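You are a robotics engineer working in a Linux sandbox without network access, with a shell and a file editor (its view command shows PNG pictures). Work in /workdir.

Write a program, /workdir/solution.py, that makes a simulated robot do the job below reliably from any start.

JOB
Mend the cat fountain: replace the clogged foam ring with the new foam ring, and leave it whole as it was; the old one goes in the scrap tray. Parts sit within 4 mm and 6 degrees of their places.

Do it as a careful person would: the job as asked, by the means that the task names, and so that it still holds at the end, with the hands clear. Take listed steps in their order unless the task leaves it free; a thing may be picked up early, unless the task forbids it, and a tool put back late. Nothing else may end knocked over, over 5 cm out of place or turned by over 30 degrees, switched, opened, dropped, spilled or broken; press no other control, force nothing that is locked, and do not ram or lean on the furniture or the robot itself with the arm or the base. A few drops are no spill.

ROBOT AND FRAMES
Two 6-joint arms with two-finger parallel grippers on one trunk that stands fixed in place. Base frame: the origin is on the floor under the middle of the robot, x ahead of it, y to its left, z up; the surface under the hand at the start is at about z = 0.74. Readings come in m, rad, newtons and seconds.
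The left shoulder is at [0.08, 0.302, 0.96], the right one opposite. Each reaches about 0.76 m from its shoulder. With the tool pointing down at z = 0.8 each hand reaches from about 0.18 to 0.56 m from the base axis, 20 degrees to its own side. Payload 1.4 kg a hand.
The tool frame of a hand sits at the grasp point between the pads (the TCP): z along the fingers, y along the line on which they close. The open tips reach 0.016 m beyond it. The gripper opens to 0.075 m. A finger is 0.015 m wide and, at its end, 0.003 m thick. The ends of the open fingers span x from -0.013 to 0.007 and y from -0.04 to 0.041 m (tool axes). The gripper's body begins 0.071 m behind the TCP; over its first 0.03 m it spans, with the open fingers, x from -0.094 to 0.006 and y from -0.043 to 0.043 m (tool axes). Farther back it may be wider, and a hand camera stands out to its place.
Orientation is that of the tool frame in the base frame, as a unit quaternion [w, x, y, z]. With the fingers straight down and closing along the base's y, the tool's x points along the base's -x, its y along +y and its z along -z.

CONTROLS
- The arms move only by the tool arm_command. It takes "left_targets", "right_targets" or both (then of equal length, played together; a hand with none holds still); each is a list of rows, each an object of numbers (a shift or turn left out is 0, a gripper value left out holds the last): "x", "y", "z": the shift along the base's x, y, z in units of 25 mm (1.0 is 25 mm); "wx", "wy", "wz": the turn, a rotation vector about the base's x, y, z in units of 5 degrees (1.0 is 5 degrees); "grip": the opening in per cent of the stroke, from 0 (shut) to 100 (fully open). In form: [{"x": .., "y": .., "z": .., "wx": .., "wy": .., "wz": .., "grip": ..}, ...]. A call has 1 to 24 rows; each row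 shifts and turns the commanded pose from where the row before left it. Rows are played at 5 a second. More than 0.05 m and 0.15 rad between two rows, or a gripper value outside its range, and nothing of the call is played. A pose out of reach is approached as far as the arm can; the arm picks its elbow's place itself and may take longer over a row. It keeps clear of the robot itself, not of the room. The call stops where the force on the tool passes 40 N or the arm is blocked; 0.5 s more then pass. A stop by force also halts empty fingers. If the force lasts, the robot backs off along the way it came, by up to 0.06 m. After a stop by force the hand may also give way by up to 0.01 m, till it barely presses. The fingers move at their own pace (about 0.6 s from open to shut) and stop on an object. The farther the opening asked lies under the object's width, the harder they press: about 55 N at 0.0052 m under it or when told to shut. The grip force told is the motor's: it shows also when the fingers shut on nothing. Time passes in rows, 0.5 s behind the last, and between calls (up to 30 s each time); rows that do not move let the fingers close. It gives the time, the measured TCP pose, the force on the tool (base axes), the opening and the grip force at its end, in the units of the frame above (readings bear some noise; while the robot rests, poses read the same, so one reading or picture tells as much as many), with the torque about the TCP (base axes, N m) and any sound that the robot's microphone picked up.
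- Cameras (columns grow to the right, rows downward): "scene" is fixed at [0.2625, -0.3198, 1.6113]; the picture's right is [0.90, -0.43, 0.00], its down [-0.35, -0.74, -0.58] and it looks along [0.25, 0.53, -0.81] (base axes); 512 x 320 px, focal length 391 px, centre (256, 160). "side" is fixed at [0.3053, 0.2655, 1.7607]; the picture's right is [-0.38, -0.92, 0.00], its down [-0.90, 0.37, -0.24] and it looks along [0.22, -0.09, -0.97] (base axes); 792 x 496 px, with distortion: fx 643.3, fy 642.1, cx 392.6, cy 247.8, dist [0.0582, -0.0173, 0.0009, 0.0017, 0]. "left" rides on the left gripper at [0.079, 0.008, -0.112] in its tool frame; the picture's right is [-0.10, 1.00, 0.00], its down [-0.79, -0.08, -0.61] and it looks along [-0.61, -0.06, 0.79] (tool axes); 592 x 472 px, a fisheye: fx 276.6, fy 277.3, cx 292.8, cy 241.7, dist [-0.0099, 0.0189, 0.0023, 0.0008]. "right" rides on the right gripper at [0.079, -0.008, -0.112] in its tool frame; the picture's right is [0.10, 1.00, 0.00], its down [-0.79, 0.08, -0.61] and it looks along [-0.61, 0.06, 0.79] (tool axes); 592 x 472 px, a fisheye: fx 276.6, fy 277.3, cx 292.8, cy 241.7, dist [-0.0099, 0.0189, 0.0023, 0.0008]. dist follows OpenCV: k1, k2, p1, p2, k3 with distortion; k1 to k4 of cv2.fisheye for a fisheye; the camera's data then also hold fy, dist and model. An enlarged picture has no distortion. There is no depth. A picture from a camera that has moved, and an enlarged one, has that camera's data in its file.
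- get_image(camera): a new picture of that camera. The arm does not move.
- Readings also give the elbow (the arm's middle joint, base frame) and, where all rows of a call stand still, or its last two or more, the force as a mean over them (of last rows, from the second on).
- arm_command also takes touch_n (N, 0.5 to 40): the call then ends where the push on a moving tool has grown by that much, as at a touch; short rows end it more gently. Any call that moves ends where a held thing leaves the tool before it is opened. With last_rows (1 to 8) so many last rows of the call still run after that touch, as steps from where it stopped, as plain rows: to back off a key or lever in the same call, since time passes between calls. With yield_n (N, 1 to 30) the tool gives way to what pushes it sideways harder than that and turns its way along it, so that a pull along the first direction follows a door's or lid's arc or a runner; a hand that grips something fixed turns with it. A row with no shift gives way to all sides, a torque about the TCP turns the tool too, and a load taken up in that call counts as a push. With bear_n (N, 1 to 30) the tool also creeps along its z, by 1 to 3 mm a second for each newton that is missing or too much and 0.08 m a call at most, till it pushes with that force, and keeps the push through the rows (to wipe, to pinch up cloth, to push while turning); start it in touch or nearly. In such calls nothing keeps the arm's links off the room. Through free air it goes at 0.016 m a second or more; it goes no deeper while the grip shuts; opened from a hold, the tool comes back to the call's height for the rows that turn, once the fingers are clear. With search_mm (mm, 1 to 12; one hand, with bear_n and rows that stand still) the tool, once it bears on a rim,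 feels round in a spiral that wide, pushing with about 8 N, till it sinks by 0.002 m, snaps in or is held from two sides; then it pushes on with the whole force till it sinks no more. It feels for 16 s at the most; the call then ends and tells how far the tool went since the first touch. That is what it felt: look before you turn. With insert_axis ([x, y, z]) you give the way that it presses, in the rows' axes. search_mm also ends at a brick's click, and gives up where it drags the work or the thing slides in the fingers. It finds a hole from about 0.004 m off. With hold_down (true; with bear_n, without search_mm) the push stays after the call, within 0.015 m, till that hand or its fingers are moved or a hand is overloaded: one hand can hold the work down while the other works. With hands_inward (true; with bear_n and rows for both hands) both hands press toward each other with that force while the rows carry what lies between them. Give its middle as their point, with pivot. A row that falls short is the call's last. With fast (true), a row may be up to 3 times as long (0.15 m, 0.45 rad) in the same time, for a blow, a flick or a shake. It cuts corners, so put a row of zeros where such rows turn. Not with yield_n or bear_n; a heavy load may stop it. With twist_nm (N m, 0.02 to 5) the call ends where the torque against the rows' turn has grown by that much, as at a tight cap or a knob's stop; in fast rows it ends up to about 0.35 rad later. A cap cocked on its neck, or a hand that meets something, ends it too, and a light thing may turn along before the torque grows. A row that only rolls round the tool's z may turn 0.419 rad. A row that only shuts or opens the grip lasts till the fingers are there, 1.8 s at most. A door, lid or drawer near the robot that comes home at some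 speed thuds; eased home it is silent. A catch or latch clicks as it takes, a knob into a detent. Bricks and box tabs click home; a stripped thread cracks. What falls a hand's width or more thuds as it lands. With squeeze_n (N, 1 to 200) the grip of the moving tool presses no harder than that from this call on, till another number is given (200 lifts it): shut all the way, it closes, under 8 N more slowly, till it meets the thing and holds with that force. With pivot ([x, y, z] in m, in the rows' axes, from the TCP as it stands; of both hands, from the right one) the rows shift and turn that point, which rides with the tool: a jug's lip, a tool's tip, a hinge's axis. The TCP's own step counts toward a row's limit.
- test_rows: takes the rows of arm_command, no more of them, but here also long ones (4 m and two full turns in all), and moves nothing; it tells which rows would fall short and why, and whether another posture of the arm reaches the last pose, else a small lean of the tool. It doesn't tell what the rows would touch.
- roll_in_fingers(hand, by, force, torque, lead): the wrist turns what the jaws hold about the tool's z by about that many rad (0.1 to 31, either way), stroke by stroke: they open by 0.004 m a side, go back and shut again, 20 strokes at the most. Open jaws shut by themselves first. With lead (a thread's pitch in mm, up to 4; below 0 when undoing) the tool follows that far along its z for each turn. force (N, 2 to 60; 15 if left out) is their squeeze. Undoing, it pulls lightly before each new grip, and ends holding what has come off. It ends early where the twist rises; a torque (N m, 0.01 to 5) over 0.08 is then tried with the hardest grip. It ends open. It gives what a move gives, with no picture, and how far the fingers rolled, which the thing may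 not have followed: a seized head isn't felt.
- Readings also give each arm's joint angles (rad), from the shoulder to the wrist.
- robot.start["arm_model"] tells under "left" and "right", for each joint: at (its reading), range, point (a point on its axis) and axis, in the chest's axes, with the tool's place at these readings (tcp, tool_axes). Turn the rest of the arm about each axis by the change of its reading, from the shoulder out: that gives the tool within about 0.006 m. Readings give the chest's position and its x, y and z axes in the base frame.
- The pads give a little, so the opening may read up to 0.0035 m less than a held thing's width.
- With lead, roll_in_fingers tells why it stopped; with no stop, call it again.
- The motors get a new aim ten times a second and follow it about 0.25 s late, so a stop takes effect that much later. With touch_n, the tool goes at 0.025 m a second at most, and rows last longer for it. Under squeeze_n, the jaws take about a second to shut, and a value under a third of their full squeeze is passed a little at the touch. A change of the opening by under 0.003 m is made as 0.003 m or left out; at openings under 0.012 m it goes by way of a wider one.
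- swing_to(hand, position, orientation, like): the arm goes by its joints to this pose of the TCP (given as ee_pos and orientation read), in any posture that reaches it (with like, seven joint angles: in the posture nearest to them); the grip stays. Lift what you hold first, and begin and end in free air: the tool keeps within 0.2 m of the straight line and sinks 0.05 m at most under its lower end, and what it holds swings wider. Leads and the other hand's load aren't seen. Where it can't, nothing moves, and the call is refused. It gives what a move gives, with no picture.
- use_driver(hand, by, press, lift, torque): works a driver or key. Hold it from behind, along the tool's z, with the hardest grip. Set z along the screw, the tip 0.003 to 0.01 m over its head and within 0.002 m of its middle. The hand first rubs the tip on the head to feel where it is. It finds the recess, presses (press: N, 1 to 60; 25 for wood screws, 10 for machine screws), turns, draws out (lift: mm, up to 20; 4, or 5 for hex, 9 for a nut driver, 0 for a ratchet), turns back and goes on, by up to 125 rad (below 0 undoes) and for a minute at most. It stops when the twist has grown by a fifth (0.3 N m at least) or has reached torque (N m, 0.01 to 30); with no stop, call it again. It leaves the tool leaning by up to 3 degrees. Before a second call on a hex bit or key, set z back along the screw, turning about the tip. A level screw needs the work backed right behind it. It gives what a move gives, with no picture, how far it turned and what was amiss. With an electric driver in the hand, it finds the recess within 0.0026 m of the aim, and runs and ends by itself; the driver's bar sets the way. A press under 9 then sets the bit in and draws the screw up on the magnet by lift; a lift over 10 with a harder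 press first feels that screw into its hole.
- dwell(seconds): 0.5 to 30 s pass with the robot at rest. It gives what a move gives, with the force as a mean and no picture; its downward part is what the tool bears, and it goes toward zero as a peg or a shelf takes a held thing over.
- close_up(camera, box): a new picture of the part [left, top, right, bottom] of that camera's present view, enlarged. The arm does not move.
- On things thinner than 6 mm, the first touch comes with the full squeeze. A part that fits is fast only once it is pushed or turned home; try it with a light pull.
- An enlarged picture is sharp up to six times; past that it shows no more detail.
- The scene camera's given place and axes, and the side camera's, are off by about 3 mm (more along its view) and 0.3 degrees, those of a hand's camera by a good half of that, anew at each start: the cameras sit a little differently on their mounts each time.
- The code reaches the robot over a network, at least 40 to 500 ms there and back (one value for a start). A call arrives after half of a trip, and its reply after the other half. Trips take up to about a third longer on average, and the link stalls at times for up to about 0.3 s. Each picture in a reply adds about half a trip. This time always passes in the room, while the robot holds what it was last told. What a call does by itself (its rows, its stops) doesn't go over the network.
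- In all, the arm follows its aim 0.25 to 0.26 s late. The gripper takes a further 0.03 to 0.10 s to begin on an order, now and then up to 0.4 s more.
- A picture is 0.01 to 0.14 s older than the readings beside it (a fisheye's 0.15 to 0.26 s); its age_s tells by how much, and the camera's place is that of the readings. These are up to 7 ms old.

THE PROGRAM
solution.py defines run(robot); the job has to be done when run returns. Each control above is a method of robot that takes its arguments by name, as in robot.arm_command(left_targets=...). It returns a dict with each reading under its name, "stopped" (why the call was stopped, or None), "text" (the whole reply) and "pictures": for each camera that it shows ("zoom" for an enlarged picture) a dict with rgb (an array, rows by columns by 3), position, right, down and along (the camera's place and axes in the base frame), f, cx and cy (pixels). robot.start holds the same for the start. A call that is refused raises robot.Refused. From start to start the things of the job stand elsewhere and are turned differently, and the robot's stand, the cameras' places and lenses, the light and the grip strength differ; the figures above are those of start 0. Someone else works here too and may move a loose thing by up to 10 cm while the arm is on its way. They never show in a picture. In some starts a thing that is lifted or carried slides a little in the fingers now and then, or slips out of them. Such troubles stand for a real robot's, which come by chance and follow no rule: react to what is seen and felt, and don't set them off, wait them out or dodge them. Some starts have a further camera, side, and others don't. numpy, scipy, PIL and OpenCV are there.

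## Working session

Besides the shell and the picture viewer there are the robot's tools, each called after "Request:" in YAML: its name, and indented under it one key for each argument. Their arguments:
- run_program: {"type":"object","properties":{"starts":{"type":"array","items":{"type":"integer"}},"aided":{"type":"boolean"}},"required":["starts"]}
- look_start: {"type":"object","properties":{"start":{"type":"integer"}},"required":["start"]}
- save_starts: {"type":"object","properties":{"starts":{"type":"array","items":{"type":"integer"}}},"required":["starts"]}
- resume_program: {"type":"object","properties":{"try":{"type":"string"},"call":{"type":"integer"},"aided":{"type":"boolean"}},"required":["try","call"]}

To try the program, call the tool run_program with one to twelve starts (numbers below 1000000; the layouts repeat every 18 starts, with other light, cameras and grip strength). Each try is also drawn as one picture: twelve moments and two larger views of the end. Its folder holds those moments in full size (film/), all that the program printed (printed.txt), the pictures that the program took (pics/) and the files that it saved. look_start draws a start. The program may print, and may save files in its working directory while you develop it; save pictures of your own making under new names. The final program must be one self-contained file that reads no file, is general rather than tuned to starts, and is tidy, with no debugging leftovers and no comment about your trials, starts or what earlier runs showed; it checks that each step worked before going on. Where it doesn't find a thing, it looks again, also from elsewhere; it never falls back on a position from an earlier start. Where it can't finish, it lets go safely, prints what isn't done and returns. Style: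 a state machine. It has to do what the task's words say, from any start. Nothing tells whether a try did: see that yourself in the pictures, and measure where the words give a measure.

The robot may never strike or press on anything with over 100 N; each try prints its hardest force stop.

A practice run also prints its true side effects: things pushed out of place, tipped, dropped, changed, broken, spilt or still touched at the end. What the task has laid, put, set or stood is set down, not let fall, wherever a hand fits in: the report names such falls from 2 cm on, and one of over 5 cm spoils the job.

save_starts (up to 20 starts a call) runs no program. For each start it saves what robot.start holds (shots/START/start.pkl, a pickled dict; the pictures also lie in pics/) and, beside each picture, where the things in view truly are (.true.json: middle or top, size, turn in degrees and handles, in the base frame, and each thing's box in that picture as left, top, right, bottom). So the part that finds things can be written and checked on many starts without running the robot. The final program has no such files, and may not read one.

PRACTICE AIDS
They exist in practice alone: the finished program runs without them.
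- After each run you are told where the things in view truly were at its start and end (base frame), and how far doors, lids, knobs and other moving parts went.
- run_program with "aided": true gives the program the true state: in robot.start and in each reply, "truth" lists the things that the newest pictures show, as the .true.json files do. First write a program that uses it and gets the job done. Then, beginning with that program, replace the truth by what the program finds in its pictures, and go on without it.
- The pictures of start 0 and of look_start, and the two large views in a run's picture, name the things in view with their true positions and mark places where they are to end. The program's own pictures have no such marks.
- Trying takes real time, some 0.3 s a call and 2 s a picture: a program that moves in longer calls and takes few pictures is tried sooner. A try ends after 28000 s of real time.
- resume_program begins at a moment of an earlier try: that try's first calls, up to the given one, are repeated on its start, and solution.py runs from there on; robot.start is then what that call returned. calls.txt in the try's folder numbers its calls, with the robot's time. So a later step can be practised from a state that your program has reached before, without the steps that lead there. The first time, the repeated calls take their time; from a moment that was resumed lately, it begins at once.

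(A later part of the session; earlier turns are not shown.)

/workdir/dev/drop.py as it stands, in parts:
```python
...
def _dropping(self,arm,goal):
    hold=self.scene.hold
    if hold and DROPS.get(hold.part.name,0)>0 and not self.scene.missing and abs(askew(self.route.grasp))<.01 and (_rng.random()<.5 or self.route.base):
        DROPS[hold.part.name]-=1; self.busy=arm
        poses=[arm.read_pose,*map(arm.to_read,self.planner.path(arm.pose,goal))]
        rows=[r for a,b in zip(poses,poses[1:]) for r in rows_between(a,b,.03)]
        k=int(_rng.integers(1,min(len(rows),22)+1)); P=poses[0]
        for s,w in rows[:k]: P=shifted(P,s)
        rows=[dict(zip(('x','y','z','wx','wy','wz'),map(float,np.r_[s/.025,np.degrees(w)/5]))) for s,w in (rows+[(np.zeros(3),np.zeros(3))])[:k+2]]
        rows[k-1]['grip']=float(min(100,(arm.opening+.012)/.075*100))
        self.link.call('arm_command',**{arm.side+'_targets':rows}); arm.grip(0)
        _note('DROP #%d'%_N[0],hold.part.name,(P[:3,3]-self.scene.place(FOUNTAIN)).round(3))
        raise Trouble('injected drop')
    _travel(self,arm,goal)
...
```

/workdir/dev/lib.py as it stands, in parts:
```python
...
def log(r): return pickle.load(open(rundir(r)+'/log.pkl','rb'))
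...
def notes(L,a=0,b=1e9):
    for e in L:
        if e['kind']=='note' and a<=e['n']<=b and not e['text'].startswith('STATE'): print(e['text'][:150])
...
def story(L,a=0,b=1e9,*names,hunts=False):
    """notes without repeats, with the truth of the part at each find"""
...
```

View /workdir/runs/044_start147/film.png

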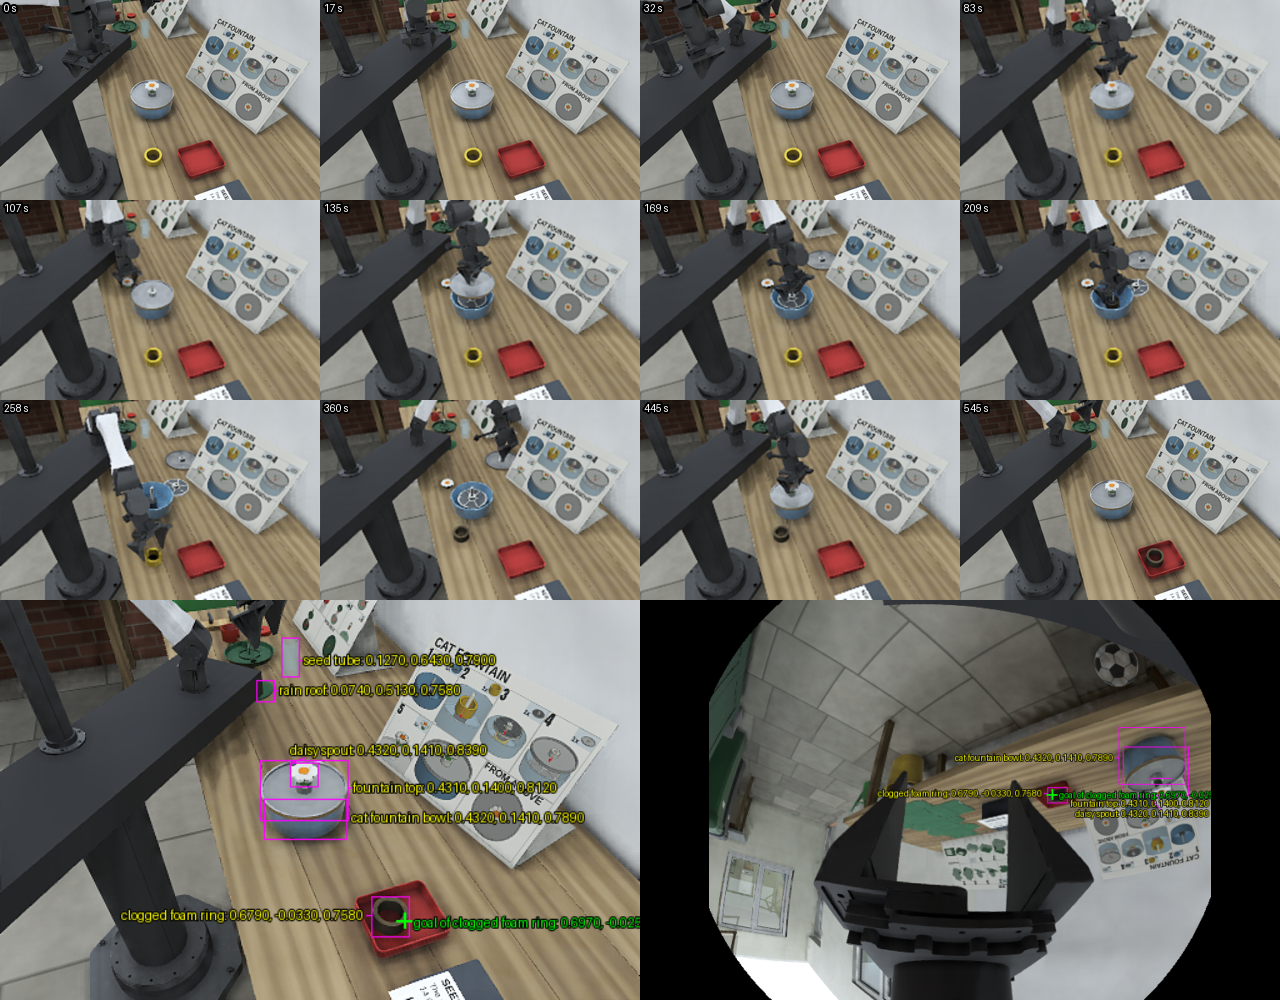

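```bash
cd /workdir; sed -i 's/rows_between(a,b,.03)/rows_for(*difference(a,b),.03)/' dev/drop.py; grep -n rows_between dev/*.py | head; python3 -c "
exec(open('dev/lib.py').read())
L=log('44:147'); notes(L)" | cut -c1-160; cat src/c_view.py src/e_bench.py
```

```text
dev/e20.py:6:        arm.play(rows_between(C,P,step)); C=P
survey daisy #0-28 t31 cpu18.7 
  #45  heard: pop
loosen daisy #28-47 t77 cpu1.7 
take daisy #47-66 t98 cpu1.7 left l20 [0.28  0.195]
park daisy #66-84 t115 cpu0.9 
take top #84-105 t135 cpu1.2 left l20 [0.415 0.505]
park top #105-126 t156 cpu0.7 
take filter #126-151 t182 cpu1.1 left l20 [0.475 0.3  ]
park filter #151-171 t201 cpu0.7 
take clogged ring #171-197 t226 cpu1.5 left l20 [ 0.47 -0.02]
park clogged ring #197-219 t248 cpu0.7 
  #237 stopped in row 1 (left hand): the held thing left the tool; the commanded pose is now the measured one
take new ring #219-243 t271 cpu1.5 left l42 [0.4351 0.1389]
fit new ring #243-271 t297 cpu1.6 
take filter #271-291 t318 cpu1.0 left l20 [0.4358 0.1396]
fit filter #291-330 t352 cpu2.2 
take top #330-347 t371 cpu1.0 left l20 [0.4354 0.1394]
fit top #347-386 t406 cpu2.9 
take daisy #386-403 t424 cpu1.3 left l20 [0.4348 0.139 ]
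fit daisy #403-438 t454 cpu3.6 
  #459  heard: snap
press clogged ring #438-464 t484 cpu0.9 
take clogged ring #464-486 t508 cpu1.5 right l49 [ 0.6703 -0.0372]
scrap clogged ring #486-509 t529 cpu0.9 
check  #509-516 t545 cpu1.6 
# ---------------------------------------------------------------- pictures and edge fitting

class View:
    """A picture, its lens and the camera's pose in the base frame."""

    def __init__(self, picture):
        self.lens = {k: v for k, v in picture.items() if k != 'rgb'}
        self.rgb = np.ascontiguousarray(picture['rgb'])
        u, _, vt = np.linalg.svd(np.array([picture[k] for k in ('right', 'down', 'along')], float).T)
        self.pose = frame(u @ vt, picture['position'])
        self.height, self.width = self.rgb.shape[:2]
        self.lab = cv2.GaussianBlur(cv2.cvtColor(self.rgb.astype(np.float32) / 255, cv2.COLOR_RGB2Lab), (0, 0), 1.0)
        self.gx = cv2.Sobel(self.lab, cv2.CV_32F, 1, 0, scale=1 / 8)
        self.gy = cv2.Sobel(self.lab, cv2.CV_32F, 0, 1, scale=1 / 8)
        self.screens, self.edge_maps, self.mask = [], [], np.ones(self.rgb.shape[:2], np.float32)

    @property
    def eye(self):
        return self.pose[:3, 3]

    @property
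    def unscreened(self):
        view = copy(self)
        view.screens = []
        return view

    def reduced(self, scale):
        """The same view in a smaller picture."""
        lens = {k: v * scale if k in ('f', 'fy', 'cx', 'cy') else v for k, v in self.lens.items()}
        view = View(dict(lens, rgb=cv2.resize(self.rgb, None, fx=scale, fy=scale, interpolation=cv2.INTER_AREA)))
        view.pose, view.screens = self.pose, self.screens
        return view.only(cv2.resize(self.mask, (view.width, view.height), interpolation=cv2.INTER_AREA))

    def only(self, mask):
        """The same view without the edges that lie outside a mask."""
        view = copy(self)
        view.gx, view.gy, view.mask, view.edge_maps = self.gx * mask[..., None], self.gy * mask[..., None], mask, []
        return view

    def project(self, points):
        return project(self.lens, self.pose, points)

    def inside(self, pixels, margin=4):
        return np.all((pixels > margin) & (pixels < np.array([self.width, self.height]) - 1 - margin), axis=-1)

    def sees(self, points):
        """Which points lie in the picture, with no known thing in front of them."""
        seen = self.inside(self.project(points))
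        for screen in self.screens:
            seen &= ~screen(points, self.eye)
        return seen

    def edge_strength(self, pixels, normals, offsets):
        """The colour step along each normal, at each offset from each pixel."""
        tangents = np.c_[normals[:, 1], -normals[:, 0]]
        across = along = 0
        for k in (-2, 0, 2):
            at = pixels[:, None] + offsets[None, :, None] * normals[:, None] + k * tangents[:, None]
            gx, gy = sample(self.gx, at), sample(self.gy, at)
            across = across + gx * normals[:, 0, None, None] + gy * normals[:, 1, None, None]
            along = along + gx * tangents[:, 0, None, None] + gy * tangents[:, 1, None, None]
        return np.maximum(lengths(across) - lengths(along), 0) / 3

    def nearest_edges(self, pixels, normals, width):
        """For each pixel the offset to the likeliest edge within width, and its clarity (0 to 1)."""
        offsets = np.arange(-width - 1, width + 1.01, 0.5)
        s = self.edge_strength(pixels, normals, offsets)
        middle = s[:, 1:-1]
        clarity = ((middle > s[:, :-2]) & (middle >= s[:, 2:])) * middle / (middle + 1.0)
        j = (clarity * np.exp(-0.5 * (offsets[1:-1] / (0.7 * width)) ** 2)).argmax(1)
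        i = np.arange(len(j))
        bend = np.minimum(s[i, j] - 2 * s[i, j + 1] + s[i, j + 2], -1e-6)
        return offsets[j + 1] + np.clip(0.25 * (s[i, j] - s[i, j + 2]) / bend, -0.25, 0.25), clarity[i, j]

    def oriented_edges(self):
        """Half-size maps of edge clarity, one for each of twelve directions; copies of the view share them."""
        if not self.edge_maps:
            steps = [lengths(self.gx * np.cos(a) + self.gy * np.sin(a))
                     for a in np.arange(12, dtype=np.float32) * np.float32(np.pi / 12)]
            for across, along in zip(steps, steps[6:] + steps[:6]):
                step = np.maximum(across - 1.5 * along, 0)
                self.edge_maps.append(cv2.dilate(step / (step + 1), np.ones((3, 3)))[::2, ::2])
        return self.edge_maps


def project(lens, pose, points):
    """Pixel indices (column, row) of base-frame points."""
    p = (np.atleast_2d(points) - pose[:3, 3]) @ pose[:3, :3]
    if lens.get('model') == 'fisheye':
        r = np.hypot(p[:, 0], p[:, 1])
        theta = np.arctan2(r, p[:, 2])
        gain = theta * np.polyval(np.r_[np.asarray(lens['dist'])[::-1], 1], theta ** 2) / np.maximum(r, 1e-12)
        x, y = p[:, 0] * gain, p[:, 1] * gain
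    else:
        depth = np.maximum(p[:, 2], 1e-4)
        x, y = p[:, 0] / depth, p[:, 1] / depth
        if 'dist' in lens:
            k1, k2, p1, p2, k3 = lens['dist']
            r2 = np.minimum(x * x + y * y, 1.5)
            gain = 1 + r2 * (k1 + r2 * (k2 + r2 * k3))
            x, y = x * gain + 2 * p1 * x * y + p2 * (r2 + 2 * x * x), y * gain + p1 * (r2 + 2 * y * y) + 2 * p2 * x * y
    return np.c_[lens['cx'] - 0.5 + lens['f'] * x, lens['cy'] - 0.5 + lens.get('fy', lens['f']) * y]


def sample(image, pixels):
    pixels = np.clip(pixels, -9, 9999).astype(np.float32)
    return cv2.remap(image, pixels[..., 0], pixels[..., 1], cv2.INTER_LINEAR, borderMode=cv2.BORDER_CONSTANT)


def behind_solids(solids, points, eye, skin=3e-4):
    """Which points are hidden from the eye by hollow cylinders that stand on the z axis."""
    ray = eye - points
    rise = np.where(abs(ray[:, 2]) < 1e-9, 1e-9, ray[:, 2])
    nearest = -(points[:, :2] * ray[:, :2]).sum(1) / ((ray[:, :2] ** 2).sum(1) + 1e-12)
    hidden = np.zeros(len(points), bool)
    for inner, outer, foot, top in solids:
        a, b = (foot + skin - points[:, 2]) / rise, (top - skin - points[:, 2]) / rise
        first, last = np.maximum(np.minimum(a, b), 0), np.minimum(np.maximum(a, b), 1)
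        r0, r1, least = (lengths(points[:, :2] + t[:, None] * ray[:, :2])
                         for t in (first, last, np.clip(nearest, first, last)))
        hidden |= (last > first) & (least < outer - skin) & (np.maximum(r0, r1) > inner + skin)
    return hidden


def shape_screen(shape, pose, skin=-0.001):
    """A test for what a shape hides."""
    back = inverse(pose)
    return lambda points, eye: behind_solids(shape.solids, carry(back, points), carry(back, eye), skin)


def gripper_screen(tool, opening):
    """A test for what the fingers and the gripper's body hide."""
    half, back = opening / 2, inverse(tool)
    hulls = [np.array([[1, 0, 0, 0.008], [0, 0, 1, 0.018], [-1, 0, 0.72, 0.019], [0, -side, 0, 0.001 - half],
                       [0, side, 0.33, half + 0.0105], [0, 0, -1, 0.08]]) for side in (1, -1)]
    hulls.append(np.array([[1, 0, 0, 0.01], [-1, 0, 0, 0.1], [0, 1, 0, 0.06], [0, -1, 0, 0.06],
                           [0, 0, 1, -0.052], [0, 0, -1, 0.25]]))

    def hides(points, eye):
        points = carry(back, points)
        ray = carry(back, eye) - points
        hidden = np.zeros(len(points), bool)
        for hull in hulls:
            slope = ray @ hull[:, :3].T
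            t = (hull[:, 3] - points @ hull[:, :3].T) / np.where(abs(slope) < 1e-12, 1e-12, slope)
            hidden |= np.where(slope < 0, t, 0).max(1).clip(0) < np.where(slope >= 0, t, 1).min(1).clip(None, 1)
        return hidden
    return hides


def outline(view, shape, pose, spacing=5):
    """The shape's visible edge points: their places, their pixels and their normals in the picture."""
    eye = carry(inverse(pose), view.eye)
    step = spacing * norm(eye) / view.lens['f']
    points, tangents = [], []
    for radius, height in shape.circles:
        points.append(circle(radius, height, int(np.clip(2 * np.pi * radius / step, 20, 400))))
        tangents.append(np.cross(UP, points[-1]) / radius)
    for radius, foot, top in shape.walls:
        if norm(eye[:2]) > 1.1 * radius:
            count = max(2, int((top - foot) / step))
            z = foot + (top - foot) * (np.arange(count) + 0.5) / count
            for a in bearing(eye) + np.array([1, -1]) * np.arccos(radius / norm(eye[:2])):
                points.append(np.c_[0 * z + radius * np.cos(a), 0 * z + radius * np.sin(a), z])
                tangents.append(np.tile(UP, (count, 1)))
    if shape.rim:
        rim, outward = (a[::max(1, round(step / RIM_STEP))] for a in (shape.rim.points, shape.rim.outward))
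        facing = ((eye - rim) * outward).sum(1) > 0
        for height, in_sight in ((shape.rim.top, eye[2] > shape.rim.top), (shape.rim.foot, eye[2] < shape.rim.foot)):
            points.append(rim[facing | in_sight] + height * UP)
            tangents.append(np.cross(UP, outward[facing | in_sight]))
    points, tangents = np.vstack(points), np.vstack(tangents) @ pose[:3, :3].T
    seen = ~behind_solids(shape.solids, points, eye)
    points = carry(pose, points)
    seen &= view.sees(points)
    return (points[seen],) + pixel_normals(view, points[seen], tangents[seen])


def pixel_normals(view, points, tangents):
    pixels = view.project(points)
    along = unit(view.project(points + 1e-4 * tangents) - pixels)
    return pixels, np.c_[-along[:, 1], along[:, 0]]


def shares(pixels):
    """How much each outline point counts: edges that fall together in the picture count once."""
    return 1 / cKDTree(pixels).query_ball_point(pixels, 2.5, return_length=True)


def robust_step(view, points, pixels, normals, motions, width, prior, pull):
    """The mix of the motions that best lays the points on edges; also each point's match, and the mix's weight."""
    offset, clarity = view.nearest_edges(pixels, normals, width)
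    slope = np.stack([((view.project(points + 1e-5 * m) - pixels) * normals).sum(1) / 1e-5 for m in motions], 1)
    step = np.zeros(len(motions))
    for scale in (width / 2, width / 3, width / 4, width / 4):
        weight = 0.5 * (clarity / (1 + ((offset - slope @ step) / scale) ** 2)) ** 2
        information = slope.T @ (weight[:, None] * slope)
        step = np.linalg.solve(information + prior, slope.T @ (weight * offset) + prior @ pull)
    return step, clarity * np.exp(-0.5 * (offset - slope @ step) ** 2), information


@dataclass
class Fit:
    pose: np.ndarray
    score: float = 0.0
    points: float = 0.0
    information: np.ndarray = None


def refine(view, shape, pose, expected, slack, widths=(6, 4, 3, 2, 2)):
    """Slide and tilt a pose onto the picture's edges; slack is how far (m, m, m, rad) it may be from expected."""
    prior = np.diag(np.r_[slack, slack[3], 0.3] ** -2.0)
    for width in widths:
        points, pixels, normals = outline(view, shape, pose)
        if len(points) < 15:
            return Fit(pose)
        centre = pose[:3, 3]
        axes = np.vstack([unit(expected[:3, :2].T), pose[:3, 2] * bool(shape.rim)])
        motions = [*np.eye(3), *(np.cross(axis, points - centre) for axis in axes)]
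        pull = np.r_[expected[:3, 3] - centre, axes[:2] @ np.cross(pose[:3, 2], expected[:3, 2]), 0]
        step, match, information = robust_step(view, points, pixels, normals, motions, width, prior, pull)
        pose = shifted(about(centre, turn(step[3:] @ axes)) @ pose, step[:3])
    share = shares(pixels)
    return Fit(pose, np.average(match, weights=share), share.sum(), information[:5, :5])


def candidates(view, shape, pose, reach, scales):
    """Fits near a pose, by sliding the shape's outline over the picture by up to reach (m); the best first."""
    ray = carry(pose, shape.middle) - view.eye
    span = int(np.clip(reach * view.lens['f'] / norm(ray) / 2, 2, 90))
    maps = [np.pad(m, span + 1) for m in view.oriented_edges()]
    found = []
    for scale in scales:
        trial = shifted(pose, (scale - 1) * ray)
        _, pixels, normals = outline(view, shape, trial)
        if len(pixels) < 15:
            continue
        votes = np.zeros((2 * span + 1, 2 * span + 1), np.float32)
        directions = np.round(np.arctan2(normals[:, 1], normals[:, 0]) / np.pi * 12).astype(int) % 12
        share = shares(pixels)
        for (x, y), direction, weight in zip(np.round(pixels / 2).astype(int) + 1, directions, share.tolist()):
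            votes += weight * maps[direction][y:y + 2 * span + 1, x:x + 2 * span + 1]
        centre = view.eye + scale * ray
        slope = (view.project(centre + 1e-5 * np.cross(np.eye(3), scale * ray)) - view.project(centre)).T / 1e-5
        peaks = np.argwhere((votes == cv2.dilate(votes, np.ones((5, 5)))) & (votes > 0))
        for y, x in peaks[np.argsort(-votes[tuple(peaks.T)])[:2]]:
            swing = turn(np.linalg.pinv(slope, 1e-3) @ (2 * np.array([x - span, y - span])))
            found.append(Fit(about(view.eye, swing) @ trial, votes[y, x] / share.sum(), share.sum()))
    return sorted(found, key=lambda fit: -fit.score)


def locate(view, shape, expected, reach, slack):
    """The best fit of a shape within reach of where it is expected."""
    spread = min(2.5 * slack[2] / norm(expected[:3, 3] - view.eye), 0.09)
    scales = 1 + np.arange(-int(spread / 0.022), int(spread / 0.022) + 1) * 0.022
    starts = [expected] + [fit.pose for fit in candidates(view, shape, expected, reach, scales)[:5]]
    if shape is DAISY.shape:
        starts = [start @ frame(turn(k * EIGHTH / 4 * UP)) for start in starts[:4] for k in (0, -1, 1, 2)]
    return max((refine(view, shape, start, expected, slack) for start in starts), key=lambda fit: fit.score)


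def hunt(view, shape, guesses, reach, depth):
    """The best fits of a shape that is turned as one of the guesses, within reach aside and depth along the view."""
    distance = norm(guesses[0][:3, 3] - view.eye)
    coarse = view.reduced(min(40 * distance / (shape.radius * view.lens['f']), 1))
    scales = 1 + 0.05 * np.arange(-round(depth / distance / 0.05), round(depth / distance / 0.05) + 1)
    slack = np.array([0.01, 0.01, 0.008, 0.2])
    fits = [fit for guess in guesses for fit in candidates(coarse.unscreened, shape, guess, reach, scales)[:2]]
    fits = [refine(coarse, shape, fit.pose, fit.pose, slack, (3, 2, 2)) for fit in weightiest(fits, 60)]
    return weightiest([locate(view, shape, fit.pose, 0.004, slack / 2) for fit in weightiest(fits, 8)], 8)


def confirmed(views, shape, pose):
    """The fit of a shape near a pose, scored in all the views together; one that is mostly hidden proves little."""
    fits = [locate(view, shape, pose, 0.008, np.array([0.006, 0.006, 0.005, 0.08])) for view in views]
    whole = sum(shares(outline(view.unscreened, shape, pose)[1]).sum() for view in views)
    points = max(sum(fit.points for fit in fits), 0.6 * whole, 150)
    return Fit(weightiest(fits, 1)[0].pose, sum(fit.score * fit.points for fit in fits) / points, points)


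def weightiest(fits, count):
    """The fits that explain most: a high score on many points."""
    return sorted(fits, key=lambda fit: -(fit.score - 0.15) * np.sqrt(fit.points))[:count]


def finger_offset(view, tool):
    """How far, in tool axes, the hand camera sits from its given place, from the open fingers' outline."""
    edges = [np.linspace(a, b, 5, endpoint=False) * [1, side, 1]
             for line in FINGER_OUTLINE for a, b in zip(line[:-1], line[1:]) for side in (1, -1)]
    points = carry(tool, np.vstack(edges))
    tangents = np.vstack([np.tile(unit(e[1] - e[0]), (len(e), 1)) for e in edges]) @ tool[:3, :3].T
    best = (0.0, np.zeros(3))
    for start in np.vstack([np.zeros(3), 0.003 * np.eye(3), -0.003 * np.eye(3)]):
        shift = start
        for width in (8, 5, 3, 2, 2):
            pixels, normals = pixel_normals(view, points + shift, tangents)
            step, match, _ = robust_step(view, points + shift, pixels, normals, np.eye(3), width,
                                         np.eye(3) / 0.003 ** 2, -shift)
            shift = shift + step
        best = max(best, (match.mean(), -shift @ tool[:3, :3]), key=lambda b: b[0])
    return best


# ---------------------------------------------------------------- the bench from above

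CELL = 0.005
CORNER = np.array([0.1, -0.6])
CELLS = np.stack(np.meshgrid(np.arange(160), np.arange(300), indexing='ij'), -1) * CELL + CORNER
UNKNOWN_HEIGHT = 0.1  # taken for things that are no part of the job


def cell_points(height):
    return np.c_[CELLS.reshape(-1, 2), np.full(CELLS[..., 0].size, height)]


def cell_value(grid, points):
    cells = np.round((np.asarray(points)[..., :2] - CORNER) / CELL).astype(int).clip(0, np.array(grid.shape) - 1)
    return grid[cells[..., 0], cells[..., 1]]


def disc(centre, radius):
    return lengths(CELLS - centre[:2]) <= radius


def distance_to(mask):
    return cv2.distanceTransform(np.uint8(~mask), cv2.DIST_L2, 5) * CELL


def tones(view, points=None):
    """Redness, blueness and lightness as logarithms, at these points or in the whole picture."""
    rgb = np.log(cv2.GaussianBlur(view.rgb.astype(np.float32), (0, 0), 1.0) + 4)
    if points is not None:
        rgb = sample(rgb, view.project(points).reshape(-1, 1, 2) if len(points) < 30000
                     else view.project(points).reshape(CELLS.shape)).reshape(-1, 3)
    return np.stack([rgb[..., 0] - rgb[..., 1], rgb[..., 2] - rgb[..., 1], rgb[..., 1]], -1)


def wood_tone(view, bench):
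    """The tone of the bench: the commonest warm one in front of the robot."""
    points = cell_points(bench)[::7]
    points = points[(abs(points[:, 0] - 0.48) < 0.2) & (abs(points[:, 1] - 0.15) < 0.45)]
    points = points[view.sees(points)]
    if len(points) < 30:
        return None
    found = tones(view, points)
    warmth = found[:, 0] - found[:, 1]
    tone = np.median(found[warmth >= np.median(warmth)], axis=0)
    for _ in range(4):
        miss = lengths((found - tone) / [0.08, 0.13, 0.6])
        tone = found[miss <= max(1, np.quantile(miss, 0.1))].mean(0)
    return tone


def shows(tone, colour):
    """Which tones, counted from that of the bench, belong to a colour."""
    red, blue, light = np.moveaxis(tone, -1, 0)
    is_wood = (np.hypot(red / 0.1, blue / 0.17) < 1) & (light > -0.7) & (light < 0.5)
    return {'wood': is_wood,
            'grey': ~is_wood & (red < 0) & (red > -0.45) & (blue > 0.1),
            'dark': (light < -0.45) & (abs(red) < 0.25) & (blue < 0.25),
            'yellow': (blue < -0.35) & (red < 0.25),
            'green or orange': (red < -0.4) & (blue < -0.1) | (red > 0.12) & (blue < -0.45),
            'red': red > 0.45}[colour]


def colour_map(view, colour, bench, height=0.0):
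    """Which cells are seen to show a colour at that height over the bench."""
    points, wood = cell_points(bench + height), wood_tone(view, bench)
    if wood is None:
        return np.zeros(CELLS.shape[:2], bool)
    steep = unit(view.eye - points)[:, 2] > 0.3
    return (shows(tones(view, points) - wood, colour) & view.sees(points) & steep).reshape(CELLS.shape[:2])


def coloured_only(view, colour, wood, reach):
    """A view with only those edges that come within reach (pixels) of a patch of this colour."""
    patches = cv2.morphologyEx(np.uint8(shows(tones(view) - wood, colour)), cv2.MORPH_OPEN, np.ones((7, 7)))
    near = cv2.distanceTransform(1 - patches, cv2.DIST_L2, 5) <= reach
    return view.only(cv2.GaussianBlur(np.float32(near), (0, 0), 1.5))


def patch_map(view, colour, radius, bench, height):
    """For each cell, how well a patch of that colour and size, set in other colours, matches there."""
    coloured = np.float32(colour_map(view, colour, bench, height))
    span = int((radius + 0.025) / CELL)
    apart = np.hypot(*np.mgrid[-span:span + 1, -span:span + 1]) * CELL
    inner, outer = apart <= radius, (apart > radius + CELL) & (apart <= radius + 0.025)
    return cv2.filter2D(coloured, -1, inner / inner.sum() - outer / outer.sum())


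def peaks_of(match, radius, bench, least):
    """The places of the four best matches."""
    span = int((radius + 0.03) / CELL)
    peaks = np.argwhere((match == cv2.dilate(match, np.ones((span, span)))) & (match > least))
    return [np.r_[CELLS[i, j], bench] for i, j in sorted(peaks, key=lambda p: -match[p[0], p[1]])[:4]]


def tray_poses(view, bench):
    """Poses of the red patches that are about as large as the scrap tray."""
    red = np.uint8(colour_map(view, 'red', bench, 0.003) & colour_map(view, 'red', bench, 0.023))
    red = cv2.morphologyEx(red, cv2.MORPH_CLOSE, np.ones((3, 3)))
    for contour in cv2.findContours(red, cv2.RETR_EXTERNAL, cv2.CHAIN_APPROX_NONE)[0]:
        middle, size, angle = cv2.minAreaRect(np.ascontiguousarray(contour[:, 0, ::-1]))
        if abs((np.sort(size) + 0.5) * CELL - TRAY_SIZE).max() < 0.03:
            for quarter in (0, np.pi / 2):
                yield upright(np.r_[np.array(middle) * CELL + CORNER, bench], np.radians(angle) + quarter)


def sightings(views, shape, colour, bench, height):
    """Places where a shape may stand, as (place, {view's number: fit}); those that most views agree on first."""
    groups = []
    for number, view in enumerate(views):
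        if shape is TRAY.shape:
            guesses = tray_poses(view, bench)
        else:
            guesses = map(upright, peaks_of(patch_map(view, colour, shape.radius, bench, height), shape.radius, bench, 0.15))
        for guess in guesses:
            fit, place = locate(view, shape, guess, 0.025, np.array([0.02, 0.02, 0.012, 0.07])), guess[:3, 3]
            if fit.score > 0.3:
                group = next((fits for first, fits in groups if norm(first - place) < 0.06), None)
                if group is None:
                    groups.append((place, {number: fit}))
                elif number not in group or group[number].score < fit.score:
                    group[number] = fit
    return sorted(groups, key=lambda group: -sum(fit.score - 0.25 for fit in group[1].values()))


class BenchMap:
    """Where the bench is bare, and where things stand that are no part of the job."""

    def __init__(self, views, bench, known):
        votes = sum(np.uint8(colour_map(view, 'wood', bench)) for view in views)
        bare = cv2.morphologyEx(np.uint8(votes >= 2), cv2.MORPH_CLOSE, np.ones((3, 3)))
        broad = cv2.morphologyEx(bare, cv2.MORPH_OPEN, np.ones((9, 9)))
        _, labels, stats, _ = cv2.connectedComponentsWithStats(broad)
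        if len(stats) < 2:
            raise Trouble('no bare bench is in view')
        largest = np.uint8(labels == 1 + stats[1:, cv2.CC_STAT_AREA].argmax())
        top = cv2.fillConvexPoly(np.zeros_like(bare), cv2.convexHull(cv2.findNonZero(largest)), 1) > 0
        bare = (bare > 0) & top
        for centre, radius, _ in known:
            bare |= top & disc(centre, radius + 0.02)
        self.room, self.inland = distance_to(~bare), distance_to(~top)
        covered = ~bare & (self.inland > 0.02)
        self.gap = distance_to(cv2.morphologyEx(np.uint8(covered), cv2.MORPH_OPEN, np.ones((4, 4))) > 0)
```

Request:
run_program:
  starts: [148,149,150,151,152,153]
  aided: true

```text
start 148: the program ran to its end; ended at 612 s after 465 calls; force stops 0; side effects: none; picture: runs/045_start148/film.png
truly, at the start (base frame, m): cat fountain bowl middle [0.544, 0.243, 0.789], turned -103.0 degrees; new foam ring middle [0.44, -0.009, 0.754], turned 20.0 degrees; fountain top middle [0.544, 0.243, 0.812], turned -103.0 degrees; daisy spout middle [0.544, 0.243, 0.839], turned -103.0 degrees; scrap top [0.625, 0.033, 0.744], turned 92.0 degrees; label middle [0.579, -0.3, 0.815], turned -90.0 degrees; scrap tray middle [0.625, 0.033, 0.752], turned 92.0 degrees
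truly, at the end (base frame, m): cat fountain bowl middle [0.543, 0.243, 0.789], turned -103.0 degrees; carbon filter middle [0.544, 0.242, 0.787], turned -103.0 degrees; fountain top middle [0.542, 0.242, 0.812], turned -103.0 degrees; daisy spout middle [0.543, 0.243, 0.839], turned -104.0 degrees; clogged foam ring middle [0.626, 0.031, 0.758], turned -122.0 degrees; scrap top [0.625, 0.033, 0.744], turned 92.0 degrees; mailer left front ear middle [0.443, -0.537, 0.741], turned to -0.0 degrees (shut 90.0, open 0.0); label middle [0.579, -0.3, 0.815], turned -90.0 degrees; mailer left inner wall middle [0.54, -0.446, 0.741], turned to 0.0 degrees (shut 90.0, open 0.0); mailer left wall top middle [0.54, -0.485, 0.741], turned to -0.0 degrees (shut 90.0, open 0.0); mailer left outer wall middle [0.54, -0.525, 0.741], turned to 0.0 degrees (shut 90.0, open 0.0); label feeder middle [0.616, -0.3, 0.777], turned -90.0 degrees; mailer front wall middle [0.442, -0.66, 0.741], turned to 0.0 degrees (shut 90.0, open 0.0)
truly, parts that move: mailer left front ear turns from 90 (shut) to 0 (open) degrees: -0 at the start, -0 to -0 on the way, -0 at the end; mailer left inner wall turns from 90 (shut) to 0 (open) degrees: 0 at the start, 0 to 0 on the way, 0 at the end; mailer left wall top turns from 90 (shut) to 0 (open) degrees: -0 at the start, -0 to -0 on the way, -0 at the end; mailer left outer wall turns from 90 (shut) to 0 (open) degrees: 0 at the start, 0 to 0 on the way, 0 at the end; mailer front wall turns from 90 (shut) to 0 (open) degrees: 0 at the start, 0 to 0 on the way, 0 at the end; mailer right front ear turns from 90 (shut) to 0 (open) degrees: -0 at the start, -0 to -0 on the way, -0 at the end; mailer left back ear turns from 90 (shut) to 0 (open) degrees: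 0 at the start, 0 to 0 on the way, 0 at the end
#325 take top TROUBLE the top is not found
The fountain is mended and the clogged ring is in the scrap tray.

start 149: the program ran to its end; ended at 444 s after 438 calls; force stops 0; side effects: none; picture: runs/045_start149/film.png
truly, at the start (base frame, m): cat fountain bowl middle [0.447, 0.286, 0.789], turned -108.0 degrees; new foam ring middle [0.338, -0.045, 0.754], turned 28.0 degrees; fountain top middle [0.447, 0.286, 0.812], turned -108.0 degrees; daisy spout middle [0.447, 0.286, 0.839], turned -108.0 degrees; scrap top [0.463, -0.03, 0.744], turned 88.0 degrees; label middle [0.479, -0.3, 0.815], turned -90.0 degrees; label feeder middle [0.516, -0.3, 0.777], turned -90.0 degrees; mailer left inner wall middle [0.44, -0.446, 0.741], turned to 0.0 degrees (shut 90.0, open 0.0); mailer left wall top middle [0.44, -0.485, 0.741], turned to -0.0 degrees (shut 90.0, open 0.0); mailer left outer wall middle [0.44, -0.525, 0.741], turned to 0.0 degrees (shut 90.0, open 0.0); mailer left front ear middle [0.343, -0.537, 0.741], turned to -0.0 degrees (shut 90.0, open 0.0); mailer left back ear middle [0.537, -0.537, 0.741], turned to 0.0 degrees (shut 90.0, open 0.0); scrap tray middle [0.463, -0.03, 0.752], turned 88.0 degrees; mailer left lid wing middle [0.635, -0.546, 0.741], turned to 0.0 degrees (shut 90.0, open 0.0); mailer middle [0.44, -0.66, 0.741], turned -90.0 degrees; mailer front wall middle [0.342, -0.66, 0.741], turned to 0.0 degrees (shut 90.0, open 0.0)
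truly, at the end (base frame, m): cat fountain bowl middle [0.448, 0.286, 0.789], turned -108.0 degrees; new foam ring middle [0.449, 0.286, 0.76], turned 75.0 degrees; fountain top middle [0.448, 0.287, 0.812], turned -108.0 degrees; daisy spout middle [0.448, 0.286, 0.839], turned -107.0 degrees; clogged foam ring middle [0.466, -0.033, 0.758], turned -145.0 degrees; scrap top [0.464, -0.031, 0.744], turned 88.0 degrees; label middle [0.479, -0.3, 0.815], turned -90.0 degrees; mailer left front ear middle [0.343, -0.537, 0.741], turned to -0.0 degrees (shut 90.0, open 0.0); mailer left inner wall middle [0.44, -0.446, 0.741], turned to 0.0 degrees (shut 90.0, open 0.0); mailer left wall top middle [0.44, -0.485, 0.741], turned to -0.0 degrees (shut 90.0, open 0.0); label feeder middle [0.516, -0.3, 0.777], turned -90.0 degrees; mailer left outer wall middle [0.44, -0.525, 0.741], turned to 0.0 degrees (shut 90.0, open 0.0); mailer front wall middle [0.342, -0.66, 0.741], turned to 0.0 degrees (shut 90.0, open 0.0); mailer left back ear middle [0.537, -0.537, 0.741], turned to 0.0 degrees (shut 90.0, open 0.0); mailer middle [0.44, -0.66, 0.741], turned -90.0 degrees
truly, parts that move: mailer left inner wall turns from 90 (shut) to 0 (open) degrees: 0 at the start, 0 to 0 on the way, 0 at the end; mailer left wall top turns from 90 (shut) to 0 (open) degrees: -0 at the start, -0 to -0 on the way, -0 at the end; mailer left outer wall turns from 90 (shut) to 0 (open) degrees: 0 at the start, 0 to 0 on the way, 0 at the end; mailer left front ear turns from 90 (shut) to 0 (open) degrees: -0 at the start, -0 to -0 on the way, -0 at the end; mailer left back ear turns from 90 (shut) to 0 (open) degrees: 0 at the start, 0 to 0 on the way, 0 at the end; mailer left lid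 wing turns from 90 (shut) to 0 (open) degrees: 0 at the start, 0 to 0 on the way, 0 at the end; mailer front wall turns from 90 (shut) to 0 (open) degrees: 0 at the start, 0 to 0 on the way, 0 at the end; mailer right front ear turns from 90 (shut) to 0 (open) degrees: -0 at the start, -0 to -0 on the way, -0 at the end
The fountain is mended and the clogged ring is in the scrap tray.

start 150: the program ran to its end; ended at 471 s after 500 calls; force stops 0; side effects: none; picture: runs/045_start150/film.png
truly, at the start (base frame, m): cat fountain bowl middle [0.48, 0.386, 0.789], turned -94.0 degrees; new foam ring middle [0.39, 0.134, 0.754], turned 37.0 degrees; fountain top middle [0.48, 0.386, 0.812], turned -94.0 degrees; daisy spout middle [0.48, 0.386, 0.839], turned -94.0 degrees; scrap top [0.475, -0.01, 0.744], turned -90.0 degrees; label middle [0.429, -0.2, 0.815], turned -90.0 degrees; mailer left inner wall middle [0.39, -0.346, 0.741], turned to 0.0 degrees (shut 90.0, open 0.0); label feeder middle [0.466, -0.2, 0.777], turned -90.0 degrees; mailer left wall top middle [0.39, -0.385, 0.741], turned to -0.0 degrees (shut 90.0, open 0.0); mailer left outer wall middle [0.39, -0.425, 0.741], turned to 0.0 degrees (shut 90.0, open 0.0); mailer left back ear middle [0.487, -0.437, 0.741], turned to 0.0 degrees (shut 90.0, open 0.0); mailer left front ear middle [0.293, -0.437, 0.741], turned to -0.0 degrees (shut 90.0, open 0.0); mailer left lid wing middle [0.585, -0.446, 0.741], turned to 0.0 degrees (shut 90.0, open 0.0); mailer middle [0.39, -0.56, 0.741], turned -90.0 degrees; mailer back wall middle [0.488, -0.56, 0.741], turned to -0.0 degrees (shut 90.0, open 0.0); mailer front wall middle [0.292, -0.56, 0.741], turned to 0.0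 degrees (shut 90.0, open 0.0)
truly, at the end (base frame, m): cat fountain bowl middle [0.48, 0.387, 0.789], turned -94.0 degrees; new foam ring middle [0.481, 0.387, 0.76], turned 77.0 degrees; carbon filter middle [0.481, 0.387, 0.787], turned -93.0 degrees; fountain top middle [0.48, 0.387, 0.812], turned -93.0 degrees; daisy spout middle [0.48, 0.387, 0.839], turned -93.0 degrees; clogged foam ring middle [0.478, -0.014, 0.758], turned -144.0 degrees; scrap top [0.475, -0.01, 0.744], turned -90.0 degrees; mailer left front ear middle [0.293, -0.437, 0.741], turned to -0.0 degrees (shut 90.0, open 0.0); mailer left inner wall middle [0.39, -0.346, 0.741], turned to 0.0 degrees (shut 90.0, open 0.0); mailer left wall top middle [0.39, -0.385, 0.741], turned to -0.0 degrees (shut 90.0, open 0.0); mailer left outer wall middle [0.39, -0.425, 0.741], turned to 0.0 degrees (shut 90.0, open 0.0); label middle [0.429, -0.2, 0.815], turned -90.0 degrees; mailer front wall middle [0.292, -0.56, 0.741], turned to 0.0 degrees (shut 90.0, open 0.0); label feeder middle [0.466, -0.2, 0.777], turned -90.0 degrees; mailer middle [0.39, -0.56, 0.741], turned -90.0 degrees; mailer left back ear middle [0.487, -0.437, 0.741], turned to 0.0 degrees (shut 90.0, open 0.0)
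truly, parts that move: mailer left inner wall turns from 90 (shut) to 0 (open) degrees: 0 at the start, 0 to 0 on the way, 0 at the end; mailer left wall top turns from 90 (shut) to 0 (open) degrees: -0 at the start, -0 to -0 on the way, -0 at the end; mailer left outer wall turns from 90 (shut) to 0 (open) degrees: 0 at the start, 0 to 0 on the way, 0 at the end; mailer left back ear turns from 90 (shut) to 0 (open) degrees: 0 at the start, 0 to 0 on the way, 0 at the end; mailer left front ear turns from 90 (shut) to 0 (open) degrees: -0 at the start, -0 to -0 on the way, -0 at the end; mailer left lid wing turns from 90 (shut) to 0 (open) degrees: 0 at the start, 0 to 0 on the way, 0 at the end; mailer back wall turns from 90 (shut) to 0 (open) degrees: -0 at the start, -0 to -0 on the way, -0 at the end; mailer front wall turns from 90 (shut) to 0 (open) degrees: 0 at the start, 0 to 0 on the way, 0 at the end
#205 scrap clogged ring TROUBLE the scrap tray is not found
#300 take filter TROUBLE the filter is not found
The fountain is mended and the clogged ring is in the scrap tray.

start 151: the program ran to its end; ended at 470 s after 497 calls; force stops 0; side effects: none; picture: runs/045_start151/film.png
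truly, at the start (base frame, m): cat fountain bowl middle [0.562, 0.282, 0.789], turned -112.0 degrees; new foam ring middle [0.444, -0.021, 0.754], turned -119.0 degrees; fountain top middle [0.562, 0.282, 0.812], turned -112.0 degrees; daisy spout middle [0.562, 0.282, 0.839], turned -112.0 degrees; scrap top [0.575, -0.01, 0.744], turned -90.0 degrees; label middle [0.529, -0.2, 0.815], turned -90.0 degrees; scrap tray middle [0.575, -0.01, 0.752], turned -90.0 degrees; label feeder middle [0.566, -0.2, 0.777], turned -90.0 degrees
truly, at the end (base frame, m): cat fountain bowl middle [0.562, 0.282, 0.789], turned -112.0 degrees; new foam ring middle [0.563, 0.283, 0.76], turned -78.0 degrees; fountain top middle [0.562, 0.282, 0.812], turned -111.0 degrees; daisy spout middle [0.562, 0.282, 0.839], turned -111.0 degrees; clogged foam ring middle [0.574, -0.014, 0.758], turned -141.0 degrees; scrap top [0.575, -0.01, 0.744], turned -90.0 degrees; mailer left front ear middle [0.393, -0.437, 0.741], turned to -0.0 degrees (shut 90.0, open 0.0); mailer left inner wall middle [0.49, -0.346, 0.741], turned to 0.0 degrees (shut 90.0, open 0.0); mailer left wall top middle [0.49, -0.385, 0.741], turned to -0.0 degrees (shut 90.0, open 0.0); mailer front wall middle [0.392, -0.56, 0.741], turned to 0.0 degrees (shut 90.0, open 0.0); mailer left outer wall middle [0.49, -0.425, 0.741], turned to 0.0 degrees (shut 90.0, open 0.0); label middle [0.529, -0.2, 0.815], turned -90.0 degrees; mailer middle [0.49, -0.56, 0.741], turned -90.0 degrees; label feeder middle [0.566, -0.2, 0.777], turned -90.0 degrees; mailer left back ear middle [0.587, -0.437, 0.741], turned to 0.0 degrees (shut 90.0, open 0.0); mailer right front ear middle [0.393, -0.683, 0.741], turned to -0.0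 degrees (shut 90.0, open 0.0)
truly, parts that move: mailer left front ear turns from 90 (shut) to 0 (open) degrees: -0 at the start, -0 to -0 on the way, -0 at the end; mailer left inner wall turns from 90 (shut) to 0 (open) degrees: 0 at the start, 0 to 0 on the way, 0 at the end; mailer front wall turns from 90 (shut) to 0 (open) degrees: 0 at the start, 0 to 0 on the way, 0 at the end; mailer left wall top turns from 90 (shut) to 0 (open) degrees: -0 at the start, -0 to -0 on the way, -0 at the end; mailer left outer wall turns from 90 (shut) to 0 (open) degrees: 0 at the start, 0 to 0 on the way, 0 at the end; mailer right front ear turns from 90 (shut) to 0 (open) degrees: -0 at the start, -0 to -0 on the way, -0 at the end; mailer right outer wall turns from 90 (shut) to 0 (open) degrees: 0 at the start, 0 to 0 on the way, 0 at the end; mailer left back ear turns from 90 (shut) to 0 (open) degrees: 0 at the start, 0 to 0 on the way, 0 at the end
#71 take daisy TROUBLE the daisy is not found
The fountain is mended and the clogged ring is in the scrap tray.

start 152: the program ran to its end; ended at 519 s after 531 calls; force stops 0; side effects: none; picture: runs/045_start152/film.png
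truly, at the start (base frame, m): cat fountain bowl middle [0.489, 0.157, 0.789], turned -108.0 degrees; new foam ring middle [0.504, -0.068, 0.754], turned 58.0 degrees; fountain top middle [0.489, 0.157, 0.812], turned -108.0 degrees; daisy spout middle [0.489, 0.157, 0.839], turned -108.0 degrees; scrap top [0.696, -0.025, 0.744], turned -45.0 degrees; leaflet middle [0.679, 0.348, 0.873], turned -53.0 degrees; rain roof middle [0.074, 0.513, 0.758], turned 45.0 degrees
truly, at the end (base frame, m): cat fountain bowl middle [0.489, 0.156, 0.789], turned -108.0 degrees; carbon filter middle [0.49, 0.156, 0.787], turned -107.0 degrees; fountain top middle [0.489, 0.155, 0.812], turned -108.0 degrees; daisy spout middle [0.489, 0.156, 0.839], turned -108.0 degrees; clogged foam ring middle [0.671, -0.035, 0.758], turned -159.0 degrees; scrap top [0.696, -0.025, 0.744], turned -45.0 degrees; rain roof middle [0.074, 0.513, 0.758], turned 45.0 degrees; seed tube middle [0.127, 0.643, 0.79], turned 45.0 degrees
truly, parts that move: mailer left inner wall turns from 90 (shut) to 0 (open) degrees: 0 at the start, 0 to 0 on the way, 0 at the end; mailer left wall top turns from 90 (shut) to 0 (open) degrees: -0 at the start, -0 to -0 on the way, -0 at the end; mailer left outer wall turns from 90 (shut) to 0 (open) degrees: 0 at the start, 0 to 0 on the way, 0 at the end; mailer left back ear turns from 90 (shut) to 0 (open) degrees: 0 at the start, 0 to 0 on the way, 0 at the end
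#332 take top TROUBLE the top is not found
The fountain is mended and the clogged ring is in the scrap tray.

start 153: the program ran to its end; ended at 488 s after 474 calls; force stops 0; side effects: none; picture: runs/045_start153/film.png
truly, at the start (base frame, m): cat fountain bowl middle [0.553, 0.237, 0.789], turned -32.0 degrees; new foam ring middle [0.388, -0.01, 0.754], turned -23.0 degrees; fountain top middle [0.553, 0.237, 0.812], turned -32.0 degrees; daisy spout middle [0.553, 0.237, 0.839], turned -32.0 degrees; scrap top [0.525, -0.01, 0.744], turned -90.0 degrees; label middle [0.479, -0.2, 0.815], turned -90.0 degrees; scrap tray middle [0.525, -0.01, 0.752], turned -90.0 degrees; label feeder middle [0.516, -0.2, 0.777], turned -90.0 degrees; mailer left inner wall middle [0.44, -0.346, 0.741], turned to 0.0 degrees (shut 90.0, open 0.0)
truly, at the end (base frame, m): cat fountain bowl middle [0.553, 0.237, 0.789], turned -32.0 degrees; new foam ring middle [0.554, 0.237, 0.76], turned 8.0 degrees; fountain top middle [0.552, 0.238, 0.812], turned -32.0 degrees; daisy spout middle [0.553, 0.237, 0.839], turned -33.0 degrees; clogged foam ring middle [0.525, -0.011, 0.758], turned -59.0 degrees; scrap top [0.525, -0.01, 0.744], turned -90.0 degrees; mailer left front ear middle [0.343, -0.437, 0.741], turned to -0.0 degrees (shut 90.0, open 0.0); mailer left inner wall middle [0.44, -0.346, 0.741], turned to 0.0 degrees (shut 90.0, open 0.0); mailer left wall top middle [0.44, -0.385, 0.741], turned to -0.0 degrees (shut 90.0, open 0.0); mailer left outer wall middle [0.44, -0.425, 0.741], turned to 0.0 degrees (shut 90.0, open 0.0); label middle [0.479, -0.2, 0.815], turned -90.0 degrees; mailer front wall middle [0.342, -0.56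, 0.741], turned to 0.0 degrees (shut 90.0, open 0.0); mailer middle [0.44, -0.56, 0.741], turned -90.0 degrees; label feeder middle [0.516, -0.2, 0.777], turned -90.0 degrees; mailer left back ear middle [0.537, -0.437, 0.741], turned to 0.0 degrees (shut 90.0, open 0.0); mailer right front ear middle [0.343, -0.683, 0.741], turned to -0.0 degrees (shut 90.0, open 0.0)
truly, parts that move: mailer left inner wall turns from 90 (shut) to 0 (open) degrees: 0 at the start, 0 to 0 on the way, 0 at the end; mailer left front ear turns from 90 (shut) to 0 (open) degrees: -0 at the start, -0 to -0 on the way, -0 at the end; mailer left wall top turns from 90 (shut) to 0 (open) degrees: -0 at the start, -0 to -0 on the way, -0 at the end; mailer left outer wall turns from 90 (shut) to 0 (open) degrees: 0 at the start, 0 to 0 on the way, 0 at the end; mailer front wall turns from 90 (shut) to 0 (open) degrees: 0 at the start, 0 to 0 on the way, 0 at the end; mailer left back ear turns from 90 (shut) to 0 (open) degrees: 0 at the start, 0 to 0 on the way, 0 at the end; mailer right front ear turns from 90 (shut) to 0 (open) degrees: -0 at the start, -0 to -0 on the way, -0 at the end; mailer right outer wall turns from 90 (shut) to 0 (open) degrees: 0 at the start, 0 to 0 on the way, 0 at the end
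The fountain is mended and the clogged ring is in the scrap tray.
```

```bash
cd /workdir; python3 -c "
exec(open('dev/lib.py').read())
for s,a,b in ((148,315,360),(150,195,330),(151,55,100),(152,320,370)):
    print('==',s); L=log('45:%d'%s); story(L,a,b)
" | cut -c1-190
```

```text
== 148
#325 take top TROUBLE the top is not found 
take top #321-325 t430 cpu0.8 left l20 [0.5429 0.2379] 
  FOUND #346 top [0.473 0.514 0.75 ] tilt 1  conf [0.69, 0.69, 0.69, 0.69] [([0.473, 0.518, 0.75], 0)]
== 150
take clogged ring #172-202 t211 cpu1.1 left l20 [ 0.4583 -0.0189] 
#205 scrap clogged ring TROUBLE the scrap tray is not found 
  #259 stopped in row 1 (left hand): the held thing left the tool; the commanded pose is now the measured one 
take new ring #245-264 t262 cpu1.0 left l20 [0.4681 0.3847] 
#300 take filter TROUBLE the filter is not found 
take filter #294-300 t292 cpu1.1 left l20 [0.468  0.3852] 
  FOUND #323 filter [0.322 0.553 0.757] tilt 1  conf [0.8, 0.8, 0.8, 0.8] [([0.334, 0.554, 0.751], 0)]
== 151
#71 take daisy TROUBLE the daisy is not found 
take daisy #50-71 t99 cpu2.2 left l20 [0.38 0.29] 
== 152
#332 take top TROUBLE the top is not found 
take top #325-332 t326 cpu1.2 left l20 [0.4875 0.1624] 
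  FOUND #354 top [0.452 0.583 0.751] tilt 0  conf [0.65, 0.65, 0.65, 0.65] [([0.46, 0.574, 0.75], 0)]
```

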